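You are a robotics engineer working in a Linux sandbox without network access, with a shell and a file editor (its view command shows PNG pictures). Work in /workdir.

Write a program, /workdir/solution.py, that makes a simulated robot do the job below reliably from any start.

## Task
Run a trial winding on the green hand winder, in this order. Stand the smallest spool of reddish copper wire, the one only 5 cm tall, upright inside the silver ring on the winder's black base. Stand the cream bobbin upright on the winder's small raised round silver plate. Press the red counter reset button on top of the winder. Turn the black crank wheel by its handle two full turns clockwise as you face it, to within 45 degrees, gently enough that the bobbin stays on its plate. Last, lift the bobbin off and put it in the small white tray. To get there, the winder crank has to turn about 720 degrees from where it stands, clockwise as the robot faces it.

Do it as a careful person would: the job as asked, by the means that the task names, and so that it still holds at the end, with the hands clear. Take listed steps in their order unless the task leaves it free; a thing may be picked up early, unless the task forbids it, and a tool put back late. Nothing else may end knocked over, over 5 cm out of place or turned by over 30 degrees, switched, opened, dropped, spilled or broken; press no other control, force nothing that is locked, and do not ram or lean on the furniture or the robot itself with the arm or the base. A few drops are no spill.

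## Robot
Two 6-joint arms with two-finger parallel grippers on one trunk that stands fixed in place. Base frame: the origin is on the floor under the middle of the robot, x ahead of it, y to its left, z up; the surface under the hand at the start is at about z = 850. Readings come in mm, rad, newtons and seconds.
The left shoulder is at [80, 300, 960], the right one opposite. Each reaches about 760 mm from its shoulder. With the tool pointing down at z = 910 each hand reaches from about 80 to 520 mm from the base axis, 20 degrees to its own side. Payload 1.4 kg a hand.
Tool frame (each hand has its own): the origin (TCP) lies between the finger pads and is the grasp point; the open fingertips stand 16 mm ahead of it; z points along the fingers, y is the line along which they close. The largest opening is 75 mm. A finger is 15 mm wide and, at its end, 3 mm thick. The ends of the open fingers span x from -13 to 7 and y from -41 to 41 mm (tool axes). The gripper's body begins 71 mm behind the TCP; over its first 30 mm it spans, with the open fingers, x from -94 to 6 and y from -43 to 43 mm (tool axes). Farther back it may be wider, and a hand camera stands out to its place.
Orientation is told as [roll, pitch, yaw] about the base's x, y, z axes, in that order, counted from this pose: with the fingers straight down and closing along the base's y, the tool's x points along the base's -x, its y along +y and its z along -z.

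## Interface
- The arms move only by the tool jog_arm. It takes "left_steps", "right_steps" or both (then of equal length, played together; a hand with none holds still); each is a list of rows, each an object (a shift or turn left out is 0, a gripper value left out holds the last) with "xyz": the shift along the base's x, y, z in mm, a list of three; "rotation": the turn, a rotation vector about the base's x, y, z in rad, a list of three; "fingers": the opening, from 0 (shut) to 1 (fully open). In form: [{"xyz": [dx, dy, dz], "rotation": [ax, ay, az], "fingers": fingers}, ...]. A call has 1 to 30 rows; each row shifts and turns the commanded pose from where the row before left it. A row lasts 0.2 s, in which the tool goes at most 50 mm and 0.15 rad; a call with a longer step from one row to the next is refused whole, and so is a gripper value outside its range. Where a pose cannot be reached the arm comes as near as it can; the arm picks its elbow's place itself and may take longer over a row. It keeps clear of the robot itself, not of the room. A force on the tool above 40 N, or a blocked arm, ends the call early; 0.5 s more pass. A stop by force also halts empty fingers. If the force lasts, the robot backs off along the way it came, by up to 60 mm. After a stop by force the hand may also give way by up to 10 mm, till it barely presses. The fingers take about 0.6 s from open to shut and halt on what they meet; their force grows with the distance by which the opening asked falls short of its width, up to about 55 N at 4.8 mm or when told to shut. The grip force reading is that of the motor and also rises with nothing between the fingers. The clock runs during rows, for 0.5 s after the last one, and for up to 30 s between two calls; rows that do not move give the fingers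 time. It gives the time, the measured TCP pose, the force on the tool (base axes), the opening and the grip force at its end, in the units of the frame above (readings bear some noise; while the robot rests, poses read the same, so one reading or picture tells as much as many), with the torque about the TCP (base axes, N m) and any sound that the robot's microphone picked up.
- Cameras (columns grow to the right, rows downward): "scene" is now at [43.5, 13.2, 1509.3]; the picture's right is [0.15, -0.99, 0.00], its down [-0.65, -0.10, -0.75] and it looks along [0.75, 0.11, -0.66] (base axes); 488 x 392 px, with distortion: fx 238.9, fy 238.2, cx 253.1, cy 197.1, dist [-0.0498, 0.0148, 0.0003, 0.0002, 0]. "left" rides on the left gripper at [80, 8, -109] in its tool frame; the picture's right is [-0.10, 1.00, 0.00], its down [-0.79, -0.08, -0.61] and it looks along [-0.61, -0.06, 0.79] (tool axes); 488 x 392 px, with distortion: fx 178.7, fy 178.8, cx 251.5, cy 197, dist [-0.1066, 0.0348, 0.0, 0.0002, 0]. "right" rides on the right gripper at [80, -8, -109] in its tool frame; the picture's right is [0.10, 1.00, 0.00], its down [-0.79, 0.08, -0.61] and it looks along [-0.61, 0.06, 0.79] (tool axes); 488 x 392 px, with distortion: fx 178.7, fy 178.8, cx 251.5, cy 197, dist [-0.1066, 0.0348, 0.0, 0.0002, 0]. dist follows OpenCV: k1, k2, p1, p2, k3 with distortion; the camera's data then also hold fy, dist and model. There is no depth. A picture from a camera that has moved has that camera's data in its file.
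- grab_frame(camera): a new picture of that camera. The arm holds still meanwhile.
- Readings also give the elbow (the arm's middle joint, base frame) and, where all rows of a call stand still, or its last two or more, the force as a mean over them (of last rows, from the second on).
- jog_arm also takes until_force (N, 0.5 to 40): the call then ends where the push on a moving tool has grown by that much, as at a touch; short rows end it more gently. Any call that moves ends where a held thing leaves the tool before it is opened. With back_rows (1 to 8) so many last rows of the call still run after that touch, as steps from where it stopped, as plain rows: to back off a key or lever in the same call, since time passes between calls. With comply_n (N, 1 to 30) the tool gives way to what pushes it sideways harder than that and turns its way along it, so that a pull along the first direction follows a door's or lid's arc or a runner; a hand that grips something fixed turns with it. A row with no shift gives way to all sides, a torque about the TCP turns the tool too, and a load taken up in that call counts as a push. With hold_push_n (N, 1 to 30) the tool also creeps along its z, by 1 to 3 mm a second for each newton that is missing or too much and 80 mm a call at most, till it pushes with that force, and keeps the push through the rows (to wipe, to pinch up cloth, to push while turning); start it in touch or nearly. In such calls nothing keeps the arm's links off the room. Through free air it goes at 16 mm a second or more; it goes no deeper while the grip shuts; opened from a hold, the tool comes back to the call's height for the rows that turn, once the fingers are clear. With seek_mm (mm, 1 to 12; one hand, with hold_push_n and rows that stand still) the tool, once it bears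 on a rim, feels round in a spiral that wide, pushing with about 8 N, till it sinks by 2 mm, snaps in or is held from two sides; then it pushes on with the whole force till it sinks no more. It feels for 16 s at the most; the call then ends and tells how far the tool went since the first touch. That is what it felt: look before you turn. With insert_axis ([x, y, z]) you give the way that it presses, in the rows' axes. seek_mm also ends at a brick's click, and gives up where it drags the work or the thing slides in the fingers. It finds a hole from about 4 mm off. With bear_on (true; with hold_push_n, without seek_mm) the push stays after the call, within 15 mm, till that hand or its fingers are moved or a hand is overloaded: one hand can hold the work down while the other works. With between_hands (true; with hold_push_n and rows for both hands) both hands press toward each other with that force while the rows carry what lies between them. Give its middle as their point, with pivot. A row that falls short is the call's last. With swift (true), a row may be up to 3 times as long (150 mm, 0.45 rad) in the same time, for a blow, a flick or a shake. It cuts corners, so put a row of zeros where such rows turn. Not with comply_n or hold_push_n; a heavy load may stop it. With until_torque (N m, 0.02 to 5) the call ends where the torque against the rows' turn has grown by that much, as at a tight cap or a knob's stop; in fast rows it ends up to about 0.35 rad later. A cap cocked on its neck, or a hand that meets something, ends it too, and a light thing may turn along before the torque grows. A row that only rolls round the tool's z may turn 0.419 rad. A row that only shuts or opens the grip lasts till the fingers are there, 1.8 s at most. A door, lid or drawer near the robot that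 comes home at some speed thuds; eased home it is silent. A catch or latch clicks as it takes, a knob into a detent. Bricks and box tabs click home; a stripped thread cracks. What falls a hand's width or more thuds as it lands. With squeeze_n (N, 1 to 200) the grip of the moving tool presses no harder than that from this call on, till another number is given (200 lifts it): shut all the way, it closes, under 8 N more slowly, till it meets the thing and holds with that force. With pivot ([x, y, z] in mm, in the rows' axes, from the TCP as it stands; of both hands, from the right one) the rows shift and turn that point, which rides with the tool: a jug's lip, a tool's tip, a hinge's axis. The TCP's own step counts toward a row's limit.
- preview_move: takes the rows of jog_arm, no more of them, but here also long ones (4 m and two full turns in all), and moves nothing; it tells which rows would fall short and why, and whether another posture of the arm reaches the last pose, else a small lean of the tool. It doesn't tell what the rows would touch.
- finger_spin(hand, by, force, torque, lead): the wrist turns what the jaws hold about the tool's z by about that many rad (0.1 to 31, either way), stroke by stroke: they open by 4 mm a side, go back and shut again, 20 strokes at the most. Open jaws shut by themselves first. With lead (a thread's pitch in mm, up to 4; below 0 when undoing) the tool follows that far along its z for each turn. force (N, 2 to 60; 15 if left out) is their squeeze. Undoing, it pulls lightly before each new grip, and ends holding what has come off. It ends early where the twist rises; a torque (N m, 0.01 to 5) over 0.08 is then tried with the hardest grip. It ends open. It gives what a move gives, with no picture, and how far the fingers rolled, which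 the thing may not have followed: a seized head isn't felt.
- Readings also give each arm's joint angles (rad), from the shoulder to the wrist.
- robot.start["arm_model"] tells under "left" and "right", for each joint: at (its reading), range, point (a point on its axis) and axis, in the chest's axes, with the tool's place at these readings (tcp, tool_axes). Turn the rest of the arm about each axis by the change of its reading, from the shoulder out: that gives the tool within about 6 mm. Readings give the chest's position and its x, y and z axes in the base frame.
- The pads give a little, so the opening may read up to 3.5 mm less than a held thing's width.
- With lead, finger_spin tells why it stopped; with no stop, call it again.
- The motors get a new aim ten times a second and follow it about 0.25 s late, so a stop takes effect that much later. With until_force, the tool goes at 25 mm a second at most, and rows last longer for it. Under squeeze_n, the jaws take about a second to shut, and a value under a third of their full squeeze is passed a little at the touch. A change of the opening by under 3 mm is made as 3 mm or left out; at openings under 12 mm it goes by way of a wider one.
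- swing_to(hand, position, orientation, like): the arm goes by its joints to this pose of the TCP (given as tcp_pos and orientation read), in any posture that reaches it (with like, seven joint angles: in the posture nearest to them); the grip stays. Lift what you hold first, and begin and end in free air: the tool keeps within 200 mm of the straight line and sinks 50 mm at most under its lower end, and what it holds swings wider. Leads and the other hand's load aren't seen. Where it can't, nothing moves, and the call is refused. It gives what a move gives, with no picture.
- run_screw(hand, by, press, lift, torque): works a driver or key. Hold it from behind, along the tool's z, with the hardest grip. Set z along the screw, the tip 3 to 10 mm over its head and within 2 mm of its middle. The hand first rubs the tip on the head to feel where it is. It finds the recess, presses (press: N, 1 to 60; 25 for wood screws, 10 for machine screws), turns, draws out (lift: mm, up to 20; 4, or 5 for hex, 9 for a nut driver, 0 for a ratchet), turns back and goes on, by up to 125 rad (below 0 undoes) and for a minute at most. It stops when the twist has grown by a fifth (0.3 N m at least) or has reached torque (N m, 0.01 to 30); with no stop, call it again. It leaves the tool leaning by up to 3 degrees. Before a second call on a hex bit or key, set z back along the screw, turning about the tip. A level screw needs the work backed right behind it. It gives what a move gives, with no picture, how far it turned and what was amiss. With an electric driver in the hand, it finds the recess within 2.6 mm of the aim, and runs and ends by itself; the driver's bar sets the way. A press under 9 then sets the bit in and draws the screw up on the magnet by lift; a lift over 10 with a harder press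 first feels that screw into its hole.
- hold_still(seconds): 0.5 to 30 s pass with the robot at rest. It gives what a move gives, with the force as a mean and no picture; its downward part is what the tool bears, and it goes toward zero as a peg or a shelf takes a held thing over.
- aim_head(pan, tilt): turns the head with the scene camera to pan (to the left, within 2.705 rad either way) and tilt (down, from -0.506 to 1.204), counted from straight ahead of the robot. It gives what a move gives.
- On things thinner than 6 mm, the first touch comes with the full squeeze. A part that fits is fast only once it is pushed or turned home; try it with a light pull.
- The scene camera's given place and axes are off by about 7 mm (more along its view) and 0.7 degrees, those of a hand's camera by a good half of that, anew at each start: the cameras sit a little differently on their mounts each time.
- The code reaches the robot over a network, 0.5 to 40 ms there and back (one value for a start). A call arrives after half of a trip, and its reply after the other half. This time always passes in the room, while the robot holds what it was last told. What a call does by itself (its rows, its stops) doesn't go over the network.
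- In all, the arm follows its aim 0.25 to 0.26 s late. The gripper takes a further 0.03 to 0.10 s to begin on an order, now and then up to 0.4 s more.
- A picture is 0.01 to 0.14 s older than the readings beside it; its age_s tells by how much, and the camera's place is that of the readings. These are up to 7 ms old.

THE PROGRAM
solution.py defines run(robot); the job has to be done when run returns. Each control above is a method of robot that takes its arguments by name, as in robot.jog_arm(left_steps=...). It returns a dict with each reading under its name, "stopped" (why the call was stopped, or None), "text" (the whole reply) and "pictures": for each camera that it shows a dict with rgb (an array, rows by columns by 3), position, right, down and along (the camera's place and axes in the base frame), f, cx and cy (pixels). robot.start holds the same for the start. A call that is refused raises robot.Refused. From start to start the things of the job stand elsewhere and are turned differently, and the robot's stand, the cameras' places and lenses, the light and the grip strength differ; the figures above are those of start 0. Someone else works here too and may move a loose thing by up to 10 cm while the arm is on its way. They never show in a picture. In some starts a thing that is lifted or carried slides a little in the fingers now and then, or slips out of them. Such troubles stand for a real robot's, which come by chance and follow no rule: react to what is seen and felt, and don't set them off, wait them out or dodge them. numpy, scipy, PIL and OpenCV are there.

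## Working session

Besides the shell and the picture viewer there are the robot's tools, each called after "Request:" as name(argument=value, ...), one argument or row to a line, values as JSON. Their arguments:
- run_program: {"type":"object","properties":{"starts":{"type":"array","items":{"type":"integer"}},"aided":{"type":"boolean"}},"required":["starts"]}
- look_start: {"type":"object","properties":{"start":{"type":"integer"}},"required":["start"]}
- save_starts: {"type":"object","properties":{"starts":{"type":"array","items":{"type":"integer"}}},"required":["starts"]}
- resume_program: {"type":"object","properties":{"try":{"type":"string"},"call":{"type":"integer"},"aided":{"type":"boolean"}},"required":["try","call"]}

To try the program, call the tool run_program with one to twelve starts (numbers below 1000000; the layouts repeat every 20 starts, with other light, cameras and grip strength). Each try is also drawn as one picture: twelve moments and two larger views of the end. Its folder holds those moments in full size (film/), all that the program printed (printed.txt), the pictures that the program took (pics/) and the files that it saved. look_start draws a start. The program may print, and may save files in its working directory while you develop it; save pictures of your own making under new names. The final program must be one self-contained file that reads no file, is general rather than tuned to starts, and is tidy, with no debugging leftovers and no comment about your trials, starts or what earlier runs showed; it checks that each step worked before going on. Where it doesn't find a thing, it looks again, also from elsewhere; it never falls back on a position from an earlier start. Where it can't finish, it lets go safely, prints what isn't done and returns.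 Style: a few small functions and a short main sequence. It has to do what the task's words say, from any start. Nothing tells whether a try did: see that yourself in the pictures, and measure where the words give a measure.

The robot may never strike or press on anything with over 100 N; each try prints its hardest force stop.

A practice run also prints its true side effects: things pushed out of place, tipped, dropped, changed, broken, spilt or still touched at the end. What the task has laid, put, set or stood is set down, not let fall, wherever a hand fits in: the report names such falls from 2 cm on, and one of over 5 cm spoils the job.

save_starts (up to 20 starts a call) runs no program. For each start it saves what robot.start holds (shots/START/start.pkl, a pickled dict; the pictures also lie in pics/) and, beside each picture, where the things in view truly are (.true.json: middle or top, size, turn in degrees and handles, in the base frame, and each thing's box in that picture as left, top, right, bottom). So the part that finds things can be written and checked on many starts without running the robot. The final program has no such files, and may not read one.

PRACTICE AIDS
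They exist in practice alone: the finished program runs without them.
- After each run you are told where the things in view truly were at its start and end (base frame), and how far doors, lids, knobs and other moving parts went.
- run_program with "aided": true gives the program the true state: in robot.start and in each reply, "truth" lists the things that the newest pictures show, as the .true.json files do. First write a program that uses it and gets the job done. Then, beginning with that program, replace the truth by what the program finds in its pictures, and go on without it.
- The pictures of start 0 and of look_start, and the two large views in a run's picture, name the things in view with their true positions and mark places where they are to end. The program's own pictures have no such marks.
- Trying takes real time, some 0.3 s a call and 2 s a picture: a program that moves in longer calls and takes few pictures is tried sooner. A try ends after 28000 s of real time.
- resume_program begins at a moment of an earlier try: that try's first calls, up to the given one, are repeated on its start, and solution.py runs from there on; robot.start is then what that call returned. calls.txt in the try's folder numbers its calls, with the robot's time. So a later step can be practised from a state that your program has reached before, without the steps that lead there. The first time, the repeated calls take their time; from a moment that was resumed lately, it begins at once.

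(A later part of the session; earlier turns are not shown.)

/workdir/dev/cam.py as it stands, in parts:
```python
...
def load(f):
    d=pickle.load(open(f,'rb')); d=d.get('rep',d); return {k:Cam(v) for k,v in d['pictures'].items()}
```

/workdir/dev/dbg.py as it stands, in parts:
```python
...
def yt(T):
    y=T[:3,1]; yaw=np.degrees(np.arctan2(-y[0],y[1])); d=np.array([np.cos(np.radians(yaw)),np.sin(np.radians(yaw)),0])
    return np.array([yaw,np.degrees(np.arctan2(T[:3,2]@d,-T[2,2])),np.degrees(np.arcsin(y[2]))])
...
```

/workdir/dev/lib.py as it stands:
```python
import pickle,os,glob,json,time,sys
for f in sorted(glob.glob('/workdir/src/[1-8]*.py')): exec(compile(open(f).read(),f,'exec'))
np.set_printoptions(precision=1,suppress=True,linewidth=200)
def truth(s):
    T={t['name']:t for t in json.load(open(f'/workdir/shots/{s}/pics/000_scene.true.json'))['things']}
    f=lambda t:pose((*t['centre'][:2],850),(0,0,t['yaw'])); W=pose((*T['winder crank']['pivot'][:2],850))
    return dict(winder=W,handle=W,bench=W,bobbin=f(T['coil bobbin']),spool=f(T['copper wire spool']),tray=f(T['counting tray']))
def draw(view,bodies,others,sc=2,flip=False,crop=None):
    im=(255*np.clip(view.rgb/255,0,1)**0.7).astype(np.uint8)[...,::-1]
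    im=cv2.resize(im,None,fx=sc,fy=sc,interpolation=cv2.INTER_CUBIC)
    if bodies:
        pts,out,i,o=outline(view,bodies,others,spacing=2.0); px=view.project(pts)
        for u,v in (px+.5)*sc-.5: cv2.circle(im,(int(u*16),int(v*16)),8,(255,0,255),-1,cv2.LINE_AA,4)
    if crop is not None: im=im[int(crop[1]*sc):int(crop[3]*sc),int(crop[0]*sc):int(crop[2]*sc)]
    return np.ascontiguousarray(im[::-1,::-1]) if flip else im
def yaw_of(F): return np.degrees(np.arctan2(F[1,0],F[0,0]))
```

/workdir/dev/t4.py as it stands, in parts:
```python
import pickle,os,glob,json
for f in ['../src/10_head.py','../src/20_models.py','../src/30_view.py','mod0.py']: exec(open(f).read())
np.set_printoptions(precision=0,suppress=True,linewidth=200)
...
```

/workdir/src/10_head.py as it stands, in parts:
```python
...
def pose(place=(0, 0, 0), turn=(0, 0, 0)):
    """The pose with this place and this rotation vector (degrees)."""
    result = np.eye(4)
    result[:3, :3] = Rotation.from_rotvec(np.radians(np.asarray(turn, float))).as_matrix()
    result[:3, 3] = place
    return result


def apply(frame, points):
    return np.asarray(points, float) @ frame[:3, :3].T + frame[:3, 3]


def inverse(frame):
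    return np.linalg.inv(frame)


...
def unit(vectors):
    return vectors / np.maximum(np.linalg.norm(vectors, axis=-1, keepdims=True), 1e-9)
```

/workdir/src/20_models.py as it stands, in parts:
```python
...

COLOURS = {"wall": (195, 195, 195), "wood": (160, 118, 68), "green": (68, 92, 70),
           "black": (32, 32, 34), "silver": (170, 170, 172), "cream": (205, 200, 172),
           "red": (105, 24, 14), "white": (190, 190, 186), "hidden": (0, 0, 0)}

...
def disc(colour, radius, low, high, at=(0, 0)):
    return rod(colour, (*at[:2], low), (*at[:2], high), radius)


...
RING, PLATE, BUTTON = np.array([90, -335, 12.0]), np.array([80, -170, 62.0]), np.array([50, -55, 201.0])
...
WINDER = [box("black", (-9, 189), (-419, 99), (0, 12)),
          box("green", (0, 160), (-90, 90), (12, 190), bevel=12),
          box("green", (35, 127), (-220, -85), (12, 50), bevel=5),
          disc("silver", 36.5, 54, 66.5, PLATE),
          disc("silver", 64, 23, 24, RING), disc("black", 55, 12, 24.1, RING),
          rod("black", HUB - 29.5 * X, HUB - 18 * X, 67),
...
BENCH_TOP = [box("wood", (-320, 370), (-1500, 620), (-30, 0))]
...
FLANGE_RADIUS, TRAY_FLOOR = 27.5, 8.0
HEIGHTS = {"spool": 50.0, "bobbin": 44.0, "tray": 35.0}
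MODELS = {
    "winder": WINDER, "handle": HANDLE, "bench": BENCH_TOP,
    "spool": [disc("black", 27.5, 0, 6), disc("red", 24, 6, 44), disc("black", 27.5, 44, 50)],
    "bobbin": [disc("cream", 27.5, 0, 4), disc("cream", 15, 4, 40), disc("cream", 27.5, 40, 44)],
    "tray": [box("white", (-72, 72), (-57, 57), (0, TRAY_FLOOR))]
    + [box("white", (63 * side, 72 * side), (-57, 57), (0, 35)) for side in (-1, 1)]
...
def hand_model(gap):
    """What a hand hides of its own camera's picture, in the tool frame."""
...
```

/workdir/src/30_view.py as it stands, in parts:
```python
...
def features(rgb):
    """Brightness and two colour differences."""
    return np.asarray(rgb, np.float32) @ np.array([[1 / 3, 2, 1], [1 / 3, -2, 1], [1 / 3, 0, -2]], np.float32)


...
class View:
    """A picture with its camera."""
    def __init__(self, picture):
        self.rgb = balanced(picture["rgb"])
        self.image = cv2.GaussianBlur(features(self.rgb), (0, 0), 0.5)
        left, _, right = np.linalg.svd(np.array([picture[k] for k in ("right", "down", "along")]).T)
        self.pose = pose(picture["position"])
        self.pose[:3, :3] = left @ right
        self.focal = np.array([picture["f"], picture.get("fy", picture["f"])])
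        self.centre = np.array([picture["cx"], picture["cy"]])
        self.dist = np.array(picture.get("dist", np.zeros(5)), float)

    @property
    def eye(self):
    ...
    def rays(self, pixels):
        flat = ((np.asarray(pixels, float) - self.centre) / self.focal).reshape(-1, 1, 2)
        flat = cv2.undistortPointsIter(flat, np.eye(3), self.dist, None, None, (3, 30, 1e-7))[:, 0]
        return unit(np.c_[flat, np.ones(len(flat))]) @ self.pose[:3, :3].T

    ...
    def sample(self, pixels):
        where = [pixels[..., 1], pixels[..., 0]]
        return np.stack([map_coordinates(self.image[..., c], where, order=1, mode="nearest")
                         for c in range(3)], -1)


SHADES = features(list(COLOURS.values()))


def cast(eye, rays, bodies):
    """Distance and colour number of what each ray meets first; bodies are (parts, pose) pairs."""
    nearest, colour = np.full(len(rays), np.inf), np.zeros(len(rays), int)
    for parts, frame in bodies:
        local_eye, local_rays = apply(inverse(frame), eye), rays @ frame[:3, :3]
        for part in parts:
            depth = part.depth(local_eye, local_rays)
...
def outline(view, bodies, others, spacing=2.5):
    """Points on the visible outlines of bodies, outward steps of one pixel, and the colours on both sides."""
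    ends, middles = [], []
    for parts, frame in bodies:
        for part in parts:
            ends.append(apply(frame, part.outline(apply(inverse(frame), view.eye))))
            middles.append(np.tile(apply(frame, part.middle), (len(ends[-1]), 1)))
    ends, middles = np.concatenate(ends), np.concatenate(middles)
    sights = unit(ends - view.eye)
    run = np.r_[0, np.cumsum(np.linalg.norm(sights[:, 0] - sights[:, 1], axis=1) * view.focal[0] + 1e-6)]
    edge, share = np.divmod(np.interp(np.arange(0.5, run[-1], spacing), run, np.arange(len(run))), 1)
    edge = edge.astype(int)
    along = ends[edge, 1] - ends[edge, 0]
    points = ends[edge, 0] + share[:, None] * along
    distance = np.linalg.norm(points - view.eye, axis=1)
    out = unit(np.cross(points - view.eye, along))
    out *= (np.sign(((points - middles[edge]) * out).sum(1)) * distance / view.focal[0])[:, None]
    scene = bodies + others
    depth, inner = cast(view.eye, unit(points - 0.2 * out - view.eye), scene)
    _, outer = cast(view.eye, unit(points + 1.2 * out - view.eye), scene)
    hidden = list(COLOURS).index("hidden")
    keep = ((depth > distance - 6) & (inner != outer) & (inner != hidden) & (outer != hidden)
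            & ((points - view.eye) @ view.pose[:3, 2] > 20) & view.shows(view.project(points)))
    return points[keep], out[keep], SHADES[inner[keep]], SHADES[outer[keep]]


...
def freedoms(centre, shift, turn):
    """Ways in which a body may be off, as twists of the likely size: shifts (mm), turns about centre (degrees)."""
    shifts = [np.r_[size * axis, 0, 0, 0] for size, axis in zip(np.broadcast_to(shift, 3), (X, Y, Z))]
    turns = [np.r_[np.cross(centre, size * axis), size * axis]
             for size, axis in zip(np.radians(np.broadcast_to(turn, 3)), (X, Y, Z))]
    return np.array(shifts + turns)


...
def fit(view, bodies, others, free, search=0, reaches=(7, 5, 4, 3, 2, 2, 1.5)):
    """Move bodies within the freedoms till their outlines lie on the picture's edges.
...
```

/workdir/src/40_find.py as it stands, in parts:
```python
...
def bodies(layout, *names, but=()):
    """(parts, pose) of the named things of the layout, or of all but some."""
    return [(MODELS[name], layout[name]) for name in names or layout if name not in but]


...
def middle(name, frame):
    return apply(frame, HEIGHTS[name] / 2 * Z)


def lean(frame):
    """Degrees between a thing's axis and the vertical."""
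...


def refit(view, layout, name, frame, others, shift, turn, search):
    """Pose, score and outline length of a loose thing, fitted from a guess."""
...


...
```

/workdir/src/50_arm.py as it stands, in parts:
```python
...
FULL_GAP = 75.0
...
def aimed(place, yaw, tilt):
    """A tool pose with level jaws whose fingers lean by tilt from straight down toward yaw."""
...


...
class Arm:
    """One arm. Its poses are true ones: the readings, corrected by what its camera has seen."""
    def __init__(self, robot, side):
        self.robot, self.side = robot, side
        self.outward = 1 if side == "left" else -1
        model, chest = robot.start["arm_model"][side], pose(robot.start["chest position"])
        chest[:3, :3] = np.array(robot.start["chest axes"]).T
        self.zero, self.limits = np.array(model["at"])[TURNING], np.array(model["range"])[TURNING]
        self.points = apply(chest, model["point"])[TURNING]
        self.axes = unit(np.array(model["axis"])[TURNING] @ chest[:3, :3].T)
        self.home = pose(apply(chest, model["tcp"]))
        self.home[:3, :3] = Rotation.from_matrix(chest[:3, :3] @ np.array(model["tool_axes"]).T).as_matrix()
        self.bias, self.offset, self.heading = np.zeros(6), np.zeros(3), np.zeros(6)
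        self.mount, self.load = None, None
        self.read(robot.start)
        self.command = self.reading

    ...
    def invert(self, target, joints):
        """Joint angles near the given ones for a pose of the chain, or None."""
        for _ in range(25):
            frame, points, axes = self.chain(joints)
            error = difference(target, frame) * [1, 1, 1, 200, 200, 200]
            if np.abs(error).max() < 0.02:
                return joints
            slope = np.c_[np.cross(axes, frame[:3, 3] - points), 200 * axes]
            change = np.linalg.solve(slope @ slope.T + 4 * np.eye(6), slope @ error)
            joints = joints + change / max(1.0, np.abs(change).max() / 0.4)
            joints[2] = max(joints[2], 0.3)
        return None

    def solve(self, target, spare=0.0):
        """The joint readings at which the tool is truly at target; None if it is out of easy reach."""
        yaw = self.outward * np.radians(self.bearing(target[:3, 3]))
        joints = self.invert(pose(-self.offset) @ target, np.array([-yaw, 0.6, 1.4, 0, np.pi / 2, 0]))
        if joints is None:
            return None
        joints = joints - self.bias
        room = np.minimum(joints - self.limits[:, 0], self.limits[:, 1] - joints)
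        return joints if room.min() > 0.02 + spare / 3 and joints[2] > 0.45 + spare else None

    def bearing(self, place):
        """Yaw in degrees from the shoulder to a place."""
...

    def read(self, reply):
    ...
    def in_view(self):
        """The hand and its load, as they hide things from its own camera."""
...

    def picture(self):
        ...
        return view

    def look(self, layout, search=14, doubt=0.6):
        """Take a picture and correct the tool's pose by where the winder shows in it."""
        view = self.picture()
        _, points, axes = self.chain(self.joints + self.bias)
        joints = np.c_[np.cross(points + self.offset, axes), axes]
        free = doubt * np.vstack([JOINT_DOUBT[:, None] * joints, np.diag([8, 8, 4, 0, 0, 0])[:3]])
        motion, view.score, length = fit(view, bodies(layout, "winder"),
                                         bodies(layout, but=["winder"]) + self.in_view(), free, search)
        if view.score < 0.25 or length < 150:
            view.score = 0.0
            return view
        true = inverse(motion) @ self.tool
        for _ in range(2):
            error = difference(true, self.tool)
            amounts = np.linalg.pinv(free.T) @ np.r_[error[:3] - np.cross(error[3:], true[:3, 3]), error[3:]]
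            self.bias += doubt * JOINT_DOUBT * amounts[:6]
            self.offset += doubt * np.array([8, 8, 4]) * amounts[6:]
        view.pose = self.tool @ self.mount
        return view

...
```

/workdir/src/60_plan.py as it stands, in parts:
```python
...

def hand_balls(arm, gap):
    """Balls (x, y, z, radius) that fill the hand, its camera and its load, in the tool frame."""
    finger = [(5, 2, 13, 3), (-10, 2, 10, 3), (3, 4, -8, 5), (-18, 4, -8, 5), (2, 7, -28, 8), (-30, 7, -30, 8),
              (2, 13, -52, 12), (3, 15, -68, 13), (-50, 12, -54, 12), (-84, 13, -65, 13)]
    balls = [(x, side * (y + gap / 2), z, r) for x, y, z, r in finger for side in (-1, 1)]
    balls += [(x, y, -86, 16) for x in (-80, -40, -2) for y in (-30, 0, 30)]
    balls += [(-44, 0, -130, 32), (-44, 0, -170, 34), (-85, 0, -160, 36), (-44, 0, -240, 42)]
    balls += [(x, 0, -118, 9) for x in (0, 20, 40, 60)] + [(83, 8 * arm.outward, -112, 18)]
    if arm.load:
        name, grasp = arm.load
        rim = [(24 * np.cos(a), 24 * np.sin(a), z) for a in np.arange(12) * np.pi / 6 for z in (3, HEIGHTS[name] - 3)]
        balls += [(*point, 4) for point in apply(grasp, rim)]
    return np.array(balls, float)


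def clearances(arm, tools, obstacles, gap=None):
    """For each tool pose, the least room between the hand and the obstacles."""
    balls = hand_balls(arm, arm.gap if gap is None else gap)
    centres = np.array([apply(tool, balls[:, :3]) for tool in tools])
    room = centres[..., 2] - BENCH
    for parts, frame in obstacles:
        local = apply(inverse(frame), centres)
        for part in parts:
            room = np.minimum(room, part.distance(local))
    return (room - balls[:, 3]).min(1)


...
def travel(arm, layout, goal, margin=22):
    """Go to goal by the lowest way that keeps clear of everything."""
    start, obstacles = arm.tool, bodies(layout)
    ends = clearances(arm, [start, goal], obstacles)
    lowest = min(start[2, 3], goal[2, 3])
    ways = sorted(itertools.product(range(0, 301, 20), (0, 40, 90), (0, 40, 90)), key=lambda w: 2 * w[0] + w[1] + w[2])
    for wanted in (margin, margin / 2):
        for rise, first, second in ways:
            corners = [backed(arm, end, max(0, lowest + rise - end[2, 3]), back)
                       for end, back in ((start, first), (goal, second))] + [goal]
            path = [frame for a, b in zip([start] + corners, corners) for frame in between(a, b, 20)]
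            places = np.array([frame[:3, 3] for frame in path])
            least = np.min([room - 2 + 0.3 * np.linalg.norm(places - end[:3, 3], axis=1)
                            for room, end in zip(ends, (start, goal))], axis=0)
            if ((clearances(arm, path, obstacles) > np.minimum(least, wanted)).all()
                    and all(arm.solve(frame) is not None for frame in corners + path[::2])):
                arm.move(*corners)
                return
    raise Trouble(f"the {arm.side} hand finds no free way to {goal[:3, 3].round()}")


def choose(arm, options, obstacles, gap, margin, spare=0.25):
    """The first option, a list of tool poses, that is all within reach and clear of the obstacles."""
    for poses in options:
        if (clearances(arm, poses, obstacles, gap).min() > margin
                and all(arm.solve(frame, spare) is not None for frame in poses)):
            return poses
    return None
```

```bash
cd /workdir; python3 - <<'E'
s=open('src/20_models.py').read()
s=s.replace('''COLOURS = {"wall": (195, 195, 195), "wood": (160, 118, 68), "green": (68, 92, 70),
           "black": (32, 32, 34), "silver": (170, 170, 172), "cream": (205, 200, 172),
           "red": (105, 24, 14), "white": (190, 190, 186), "hidden": (0, 0, 0)}''','''COLOURS = {"wall": (195, 195, 195), "wood": (160, 118, 68), "green": (56, 72, 56),
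           "black": (25, 25, 26), "silver": (135, 135, 135), "cream": (168, 160, 136),
           "red": (85, 18, 11), "white": (160, 160, 156), "hidden": (0, 0, 0)}''')
open('src/20_models.py','w').write(s)
s=open('src/30_view.py').read()
s=s.replace('''        self.dist = np.array(picture.get("dist", np.zeros(5)), float)
''','''        self.dist = np.array(picture.get("dist", np.zeros(5)), float)
        self.shades = features(list(COLOURS.values()))
''')
s=s.replace('''                         for c in range(3)], -1)


SHADES = features(list(COLOURS.values()))
''','''                         for c in range(3)], -1)

    def learn(self, scene):
        """Take the colours of the large surfaces from the picture, and light the small ones like the bench."""
        pixels = np.mgrid[4:self.rgb.shape[1]:10, 4:self.rgb.shape[0]:10].reshape(2, -1).T
        colours, seen = cast(self.eye, self.rays(pixels), scene)[1], self.sample(pixels)
        large = {colour: np.median(seen[colours == colour], axis=0) for colour in range(4)
                 if (colours == colour).sum() > 25}
        self.shades *= np.clip(large.get(1, self.shades[1])[0] / self.shades[1, 0], 0.6, 1.3)
        for colour, shade in large.items():
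            self.shades[colour] = (3 * shade + self.shades[colour]) / 4
''')
s=s.replace("SHADES[inner[keep]], SHADES[outer[keep]]","view.shades[inner[keep]], view.shades[outer[keep]]")
open('src/30_view.py','w').write(s)
s=open('src/50_arm.py').read()
s=s.replace('''        view = self.picture()
        _, points, axes''','''        view = self.picture()
        view.learn(bodies(layout) + self.in_view())
        _, points, axes''')
open('src/50_arm.py','w').write(s)
E
cat dev/t5.py; cat > dev/v5.py <<'E'
exec(open('/workdir/dev/lib.py').read())
for f in sorted(glob.glob('/workdir/runs/006*/look*.pkl'))[1::2]+sorted(glob.glob('/workdir/runs/010*/look0[01]*.pkl'))[1::2]:
    d=pickle.load(open(f,'rb')); v=View(d['pic']); v.pose=d['pose']; L=dict(d['layout'])
    held=[(MODELS[d['load'][0]],d['tool']@d['load'][1])] if d['load'] else []
    H=[(hand_model(d['gap']),d['tool'])]
    v.learn(bodies(L)+held+H)
    M,s,l=fit(v,bodies(L,'winder'),bodies(L,but=['winder'])+held+H,freedoms(v.eye,5,1),8); v.pose=inverse(M)@v.pose
    fr=held[0][1] if held else L['bobbin']
    f2,s2,l2=refit(v,L,'bobbin',fr,H,6,5,8)
    print(f[14:-4],'winder %.2f %d'%(s,l),'bobbin %.2f %d'%(s2,l2),middle('bobbin',f2)-d['truth']['coil bobbin']['centre'])
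E
python3 dev/v5.py
```

```text
exec(open('lib.py').read())
for s in range(20):
    if s==3: continue
    t=time.time(); v=View(pickle.load(open(f'../shots/{s}/start.pkl','rb'))['pictures']['scene']); F=truth(s)
    W=find_winder(v)
    if W is None: print(s,'no winder'); continue
    L=dict(winder=W,bench=W); M,sc,l=fit(v,bodies(L,'winder'),bodies(L,'bench'),freedoms(v.eye,6,.7),4); v.pose=inverse(M)@v.pose
    o='%2d W %s %.1f %.2f'%(s,(W-F['winder'])[:2,3],yaw_of(W),sc)
    for n in('tray','spool','bobbin'):
        f,sc=find(v,L,n)
        if f is None: o+=' | none'; continue
        L[n]=f; e=(inverse(W)@f)[:3,3]-(inverse(F['winder'])@F[n])[:3,3]
        o+=' | %s %s %.2f'%(n,e,sc)+(' yaw %.0f'%((yaw_of(f)-yaw_of(F[n])+90)%180-90) if n=='tray' else '')
    print(o,'%.1fs'%(time.time()-t))
006_start2/look007 winder 0.59 825 bobbin 0.51 135 [-3.2 -1.4  1.9]
006_start2/look012 winder 0.51 735 bobbin 0.54 327 [-1.9 -0.1  0.2]
006_start2/look017 winder 0.55 490 bobbin 0.52 292 [-2.6  1.   0.2]
006_start2/look021 winder 0.28 495 bobbin 0.56 297 [ 5.2  1.9 15.7]
006_start2/look029 winder 0.54 447 bobbin 0.56 290 [ 5.5  3.1 -0.2]
006_start2/look033 winder 0.38 717 bobbin 0.53 227 [ 4.7 -0.6  0.5]
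006_start2/look038 winder 0.36 597 bobbin 0.46 182 [4.6 0.2 1.2]
010_start1/look012 winder 0.52 862 bobbin 0.52 107 [-0.5 -2.1  0.7]
010_start13/look009 winder 0.55 882 bobbin 0.36 110 [ 0.  -2.5 -0.5]
010_start13/look015 winder 0.49 1022 bobbin 0.31 77 [-1.4  0.2  0.5]
010_start9/look009 winder 0.45 887 bobbin 0.39 97 [-2.8 -0.   0.4]
010_start9/look015 winder 0.42 1002 bobbin 0.00 0 [0. 0. 0.]
```

```bash
cd /workdir; cat > dev/v6.py <<'E'
exec(open('/workdir/dev/lib.py').read())
ims=[]
for f in sorted(glob.glob('/workdir/runs/006*/look*.pkl'))[8:]:
    d=pickle.load(open(f,'rb')); v=View(d['pic']); v.pose=d['pose']; L=dict(d['layout'])
    held=[(MODELS[d['load'][0]],d['tool']@d['load'][1])] if d['load'] else []
    H=[(hand_model(d['gap']),d['tool'])]
    v.learn(bodies(L)+held+H)
    fr=held[0][1] if held else L['bobbin']
    f2,s2,l2=refit(v,L,'bobbin',fr,H,6,5,8)
    e=middle('bobbin',f2)-d['truth']['coil bobbin']['centre']; v.pose=pose(-e)@v.pose; f2=pose(-e)@f2
    W=L['winder']; oth=[(WINDER[:3]+WINDER[4:],W),(BENCH_TOP,W),(MODELS['bobbin'],f2)]+H
    res=[]
    for r in (36.5,37.5,38.5):
        P=[disc('silver',r,54,66.5,PLATE)]
        M,s,l=fit(v,[(P,W)],oth,freedoms(apply(W,PLATE),10,0),6); res.append('r%.1f %s %.2f'%(r,M[:3,3],s))
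    print(f[14:-4],e,res)
    if f[-7:-4] in('024','040'): ims.append(draw(v,bodies(L,'winder')+[(MODELS['bobbin'],f2)],H,4,True,(160,20,360,220)))
cv2.imwrite('dev/a.png',np.hstack(ims))
E
python3 dev/v6.py
```

```text
006_start2/look024 [4.8 2.  0.3] ['r36.5 [ 1.2 -0.5 -1.4] 0.59', 'r37.5 [ 0.9  0.3 -1.3] 0.61', 'r38.5 [ 2.3  1.6 -1.4] 0.64']
006_start2/look029 [ 5.5  3.1 -0.2] ['r36.5 [-5.6 -3.2  0.2] 0.77', 'r37.5 [-2.4 -1.3 -0.2] 0.76', 'r38.5 [ 0.6  0.5 -0.6] 0.76']
006_start2/look031 [5.2 2.6 0.5] ['r36.5 [-5.1 -2.7 -0.5] 0.54', 'r37.5 [-2.2 -1.  -0.6] 0.54', 'r38.5 [ 0.5  0.7 -0.7] 0.52']
006_start2/look033 [5.5 0.  0.5] ['r36.5 [-3.2 -2.1 -0.6] 0.55', 'r37.5 [-2.5 -0.8 -0.6] 0.60', 'r38.5 [ 0.3  0.8 -0.6] 0.60']
006_start2/look035 [5.3 0.9 0.4] ['r36.5 [-1.3 -2.4 -0.4] 0.55', 'r37.5 [-2.  -1.4 -0.4] 0.59', 'r38.5 [ 0.5  0.2 -0.5] 0.60']
006_start2/look038 [4.8 0.3 1.2] ['r36.5 [-5.1 -2.8 -1.4] 0.47', 'r37.5 [-2.2 -1.1 -1. ] 0.48', 'r38.5 [ 0.9  0.7 -0.7] 0.46']
006_start2/look040 [2.  0.8 0.6] ['r36.5 [-1.2 -2.1 -0.7] 0.63', 'r37.5 [-2.8 -1.5 -0.3] 0.64', 'r38.5 [ 0.7  0.4 -0.8] 0.66']
```

View /workdir/dev/a.png

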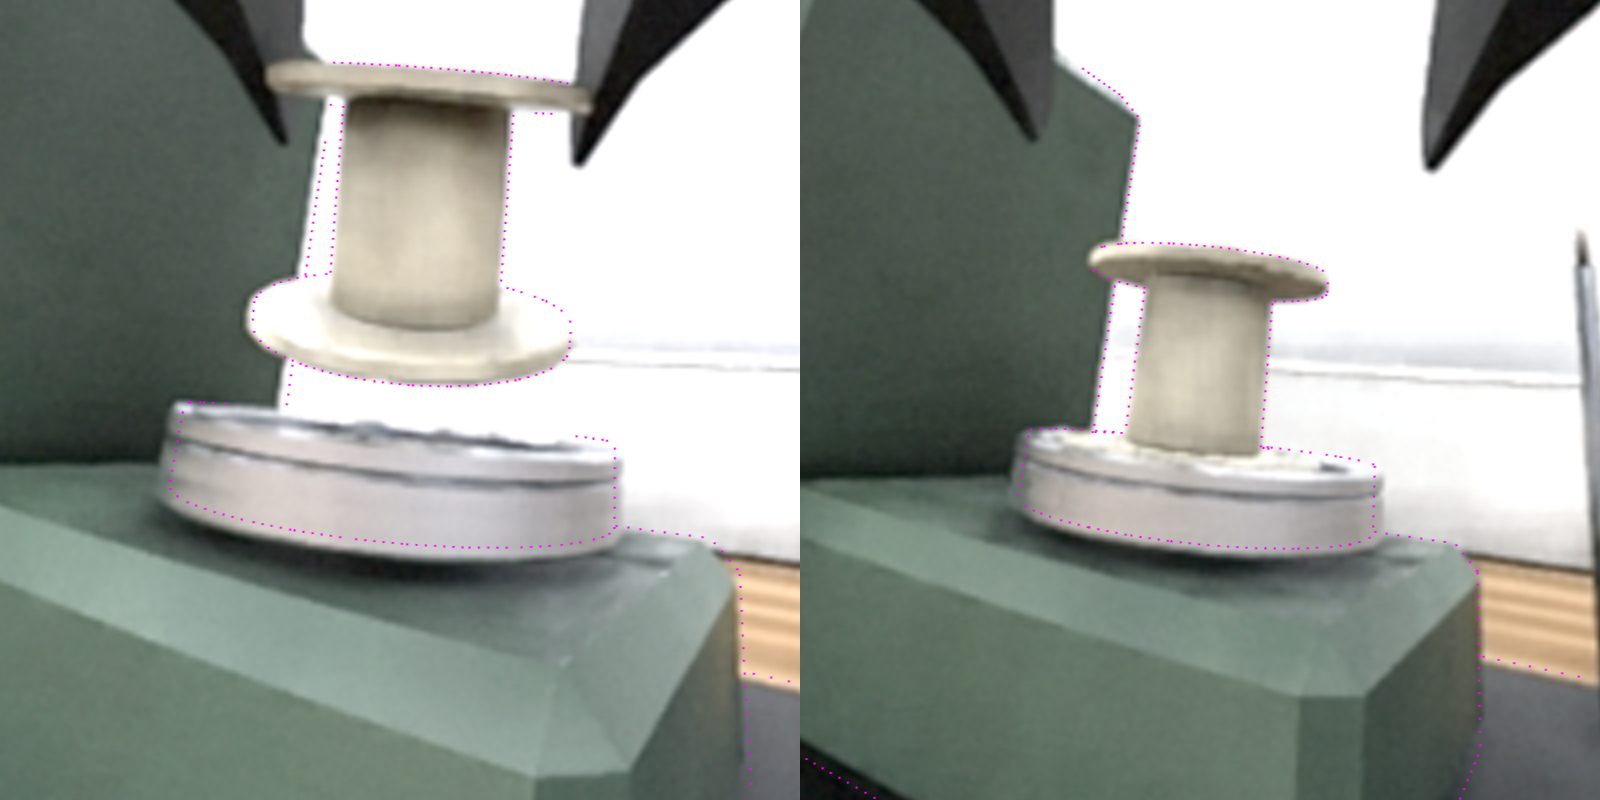

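```bash
cd /workdir
python3 - <<'E'
s=open('src/20_models.py').read()
s=s.replace('disc("silver", 36.5, 54, 66.5, PLATE)','disc("silver", 38, 53.5, 66, PLATE)')
open('src/20_models.py','w').write(s)
s=open('src/50_arm.py').read()
s=s.replace('''        for _ in range(25):
            frame''','''        stretched = 0
        for _ in range(25):
            frame''')
s=s.replace('''            joints[2] = max(joints[2], 0.3)
''','''            stretched += joints[2] < 0.3
            joints[2] = max(joints[2], 0.3)
            if stretched > 3:
                break
''')
s=s.replace("return joints if room.min() > 0.02 + spare / 3 and joints[2] > 0.45 + spare else None","return joints if room.min() > 0.02 + spare / 3 and 0.45 + spare < joints[2] < 2.7 - spare else None")
s=s.replace("        self.mount, self.load = None, None\n","        self.mount, self.load, self.calibrated = None, None, False\n")
open('src/50_arm.py','w').write(s)
s=open('src/60_plan.py').read()
s+='''

def turns(arm, place, widest):
    """Yaws from which a hand might come at a place, the most natural first."""
    return [arm.bearing(place) + turn for turn in sorted(range(-widest, widest + 1, 12), key=abs)]


def grasp_poses(arm, name, frame, tilt):
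    """Tool poses that pinch the rim of the flange that is, or is to become, the upper one."""
    centre, reach = middle(name, frame), HEIGHTS[name] / 2 - 5
    if lean(frame) < 45:
        return [aimed(centre + reach * Z, yaw, tilt) for yaw in turns(arm, centre, 72)]
    ends = [unit(frame[:3, 2] * [side, side, 0]) for side in (1, -1)]
    return [aimed(centre + reach * end, np.degrees(np.arctan2(end[1], end[0])), tilt - 90) for end in ends]


def standing(name, tool, frame):
    """The thing's pose in the tool frame, with its axis toward the flange in the fingers."""
    grasp = inverse(tool) @ frame
    flipped = grasp @ pose(HEIGHTS[name] * Z, 180 * X)
    return max(grasp, flipped, key=lambda way: np.linalg.norm(way[:3, 3]))


def set_down_pose(grasp, spot, yaw, tilt):
    """The tool pose at which the load's rim touches down so that it settles with its middle on spot."""
    tool = aimed((0, 0, 0), yaw, tilt)
    load = tool @ grasp
    down = unit(load[:3, 2] * load[2, 2] - Z)
    return pose(spot - load[:3, 3] - FLANGE_RADIUS * (down - unit(down * [1, 1, 0]))) @ tool


def plan_set_down(arm, layout, name, grasp, spot, most=32):
    """The set-down that leaves the load most nearly upright: (lean, yaw, tilt), or None."""
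    level = np.degrees(np.arctan2(-grasp[2, 2], -grasp[0, 2]))
    for extra in sorted(range(-most, most + 1, 4), key=abs):
        for yaw in turns(arm, spot, 48):
            tool = set_down_pose(grasp, spot, yaw, 90 - level + extra)
            if feasible(arm, [tool, pose(30 * Z) @ tool], bodies(layout, but=[name]), 4):
                return abs(extra), yaw, 90 - level + extra
    return None


def plan_grasp(arm, layout, name, spot):
    """The grasp from which the thing can be set down most nearly upright: (cost, tool pose), or None."""
    best = None
    for tilt in range(118, 21, -4):
        for rank, tool in enumerate(grasp_poses(arm, name, layout[name], tilt)):
            if feasible(arm, [tool, pose(30 * Z) @ tool], bodies(layout, but=[name]), 4):
                plan = plan_set_down(arm, layout, name, standing(name, tool, layout[name]), spot)
                if plan and (best is None or plan[0] + rank / 2 < best[0]):
                    best = plan[0] + rank / 2, tool
                break
        if best and best[0] < 2:
            break
    return best
'''
i=s.index('def choose(');j=s.index('def turns(')
s=s[:i]+'''def feasible(arm, tools, obstacles, margin, gap=FULL_GAP, spare=0.3):
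    """Whether the empty hand is clear of the obstacles, and within easy reach, at all these poses."""
    return (clearances(arm, tools, obstacles, gap).min() > margin
            and all(arm.solve(tool, spare) is not None for tool in tools))


'''+s[j:]
s=s.replace('''def hand_balls(arm, gap):''','''def hand_balls(arm, gap, load):''').replace('''    if arm.load:
        name, grasp = arm.load''','''    if load:
        name, grasp = load''')
s=s.replace('''def clearances(arm, tools, obstacles, gap=None):
    """For each tool pose, the least room between the hand and the obstacles."""
    balls = hand_balls(arm, arm.gap if gap is None else gap)''','''def clearances(arm, tools, obstacles, gap, load=None):
    """For each tool pose, the least room between the hand and the obstacles."""
    balls = hand_balls(arm, gap, load)''')
s=s.replace("ends = clearances(arm, [start, goal], obstacles)","ends = clearances(arm, [start, goal], obstacles, arm.gap, arm.load)")
s=s.replace("if ((clearances(arm, path, obstacles) >","if ((clearances(arm, path, obstacles, arm.gap, arm.load) >")
open('src/60_plan.py','w').write(s)
E
cat > dev/t7.py <<'E'
exec(open('/workdir/dev/lib.py').read())
exec(open('/workdir/dev/dbg.py').read().split('_look=')[0])
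class R: pass
for s in range(20):
    if s==3: continue
    r=R(); r.start=pickle.load(open(f'/workdir/shots/{s}/start.pkl','rb')); L=truth(s); A=[Arm(r,'right'),Arm(r,'left')]; W=L['winder']; t=time.time()
    o='%2d'%s
    for name,spot in(('spool',apply(W,RING)),('bobbin',apply(W,PLATE)),('bobbin',apply(L['tray'],8*Z))):
        o+=' ||'
        for a in A:
            p=plan_grasp(a,L,name,spot)
            if p is None: o+=' %s: ---------------'%a.side[0]; continue
            q=plan_set_down(a,L,name,standing(name,p[1],L[name]),spot)
            o+=' %s:%4.1f %3.0f/%2.0f>%3.0f/%2.0f'%(a.side[0],p[0],*yt(p[1])[:2],q[1],q[2])
        L[name]=pose(spot)
    print(o,'%.1fs'%(time.time()-t))
E
python3 dev/t7.py
```

```text
 0 || r: 0.5   6/58>  5/58 l: --------------- || r:13.5   8/58> 19/70 l: --------------- || r: 8.0  19/70>-13/62 l: --------------- 3.4s
 1 || r: 0.0   0/62>  1/62 l: --------------- || r: 1.0  29/58> 16/58 l:32.5 -59/58>-10/90 || r: 0.0  16/62>-20/62 l: --------------- 1.4s
 2 || r: 0.0   4/58> 14/58 l: --------------- || r:24.0  30/58> 26/82 l:20.0 -30/58>  2/78 || r: --------------- l:18.0   2/82>-59/66 2.9s
 4 || r: 0.0   6/62> 10/62 l: --------------- || r: 3.0  60/58> 24/58 l:16.0 -41/58> -3/74 || r: 4.0  24/62>-23/58 l:14.0  -3/74>-45/62 2.7s
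 5 || r: 0.5  27/62>-10/62 l: --------------- || r:24.5  23/58> 26/82 l:23.0  13/58>  2/78 || r: --------------- l:18.0   2/82>-45/66 3.8s
 6 || r: 0.0  10/62> 10/62 l: --------------- || r: 1.5  23/58> 24/58 l:16.0 -31/54> -3/70 || r: 4.0  24/66>  1/62 l:14.0  -3/74>-73/62 2.1s
 7 || r: 0.5 -11/62> 15/62 l: --------------- || r:13.5  11/58> 28/70 l: 8.0 -39/58>  0/66 || r: 8.0  28/70>-27/62 l: 6.0   0/66>-55/62 3.4s
 8 || r: 1.5 -16/58> 10/58 l: --------------- || r:16.0  35/58> 23/74 l:32.0  21/58> -2/86 || r:16.0  23/82>-32/66 l: --------------- 2.2s
 9 || r: 1.5  -6/58> 10/58 l: --------------- || r:16.0  28/58> 23/74 l:28.0 -45/58> -2/86 || r:16.0  23/82> 43/66 l: --------------- 4.2s
10 || r: 0.0  -3/62> 15/62 l: --------------- || r:13.5  10/58> 28/70 l: 0.0 -36/58>-12/58 || r: 8.0  28/70>-15/62 l: 6.0   0/66>-51/62 2.3s
11 || r: 0.5  12/58> 10/58 l: --------------- || r: 1.5  16/58> 24/58 l:19.0   7/58> -3/74 || r: 0.0  24/62>-17/62 l:14.0  -3/74>-53/62 2.5s
12 || r: 0.0  19/62> 10/62 l: --------------- || r: 3.0  73/58> 24/58 l:20.0  17/54> -3/70 || r: 4.0  24/66>  6/62 l:14.0  -3/74>-71/62 2.8s
13 || r: 0.0  -1/62> 19/62 l: --------------- || r:16.5  25/58> 31/74 l: 0.0 -36/58> -8/58 || r:16.0  31/82>-12/66 l: 1.0  -8/62>-60/62 2.4s
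14 || r: 0.0 -15/62>  6/62 l: --------------- || r: 0.0  33/58> 20/58 l:22.0 -13/58> -7/78 || r: 4.0  20/62>-36/58 l:18.0  -7/82>-58/66 2.2s
15 || r: 1.0   2/62> -7/62 l: --------------- || r:12.0  25/58> 19/70 l: --------------- || r: 8.0  19/70>-50/62 l: --------------- 3.0s
16 || r: 0.0  34/62>  2/62 l: --------------- || r:24.0  41/58> 26/82 l:25.0 -10/54>  2/78 || r: --------------- l:18.0   2/82>-78/66 4.3s
17 || r: 1.5  -7/58> 15/58 l: --------------- || r:13.0  59/54> 28/66 l: 8.5 -40/58>  0/66 || r: 8.0  28/70>  3/62 l: 6.0   0/66>-47/62 3.6s
18 || r: 4.0 -10/62>-14/66 l: --------------- || r:16.0  20/58> 23/74 l:28.0 -37/58> -2/86 || r:16.0  23/82>  8/66 l: --------------- 3.7s
19 || r: 1.5 -24/58> 15/58 l: --------------- || r:12.0  38/58> 28/70 l: 8.0 -45/58>  0/66 || r:12.0  28/70> 59/58 l: 6.0   0/66>-58/62 3.3s
```

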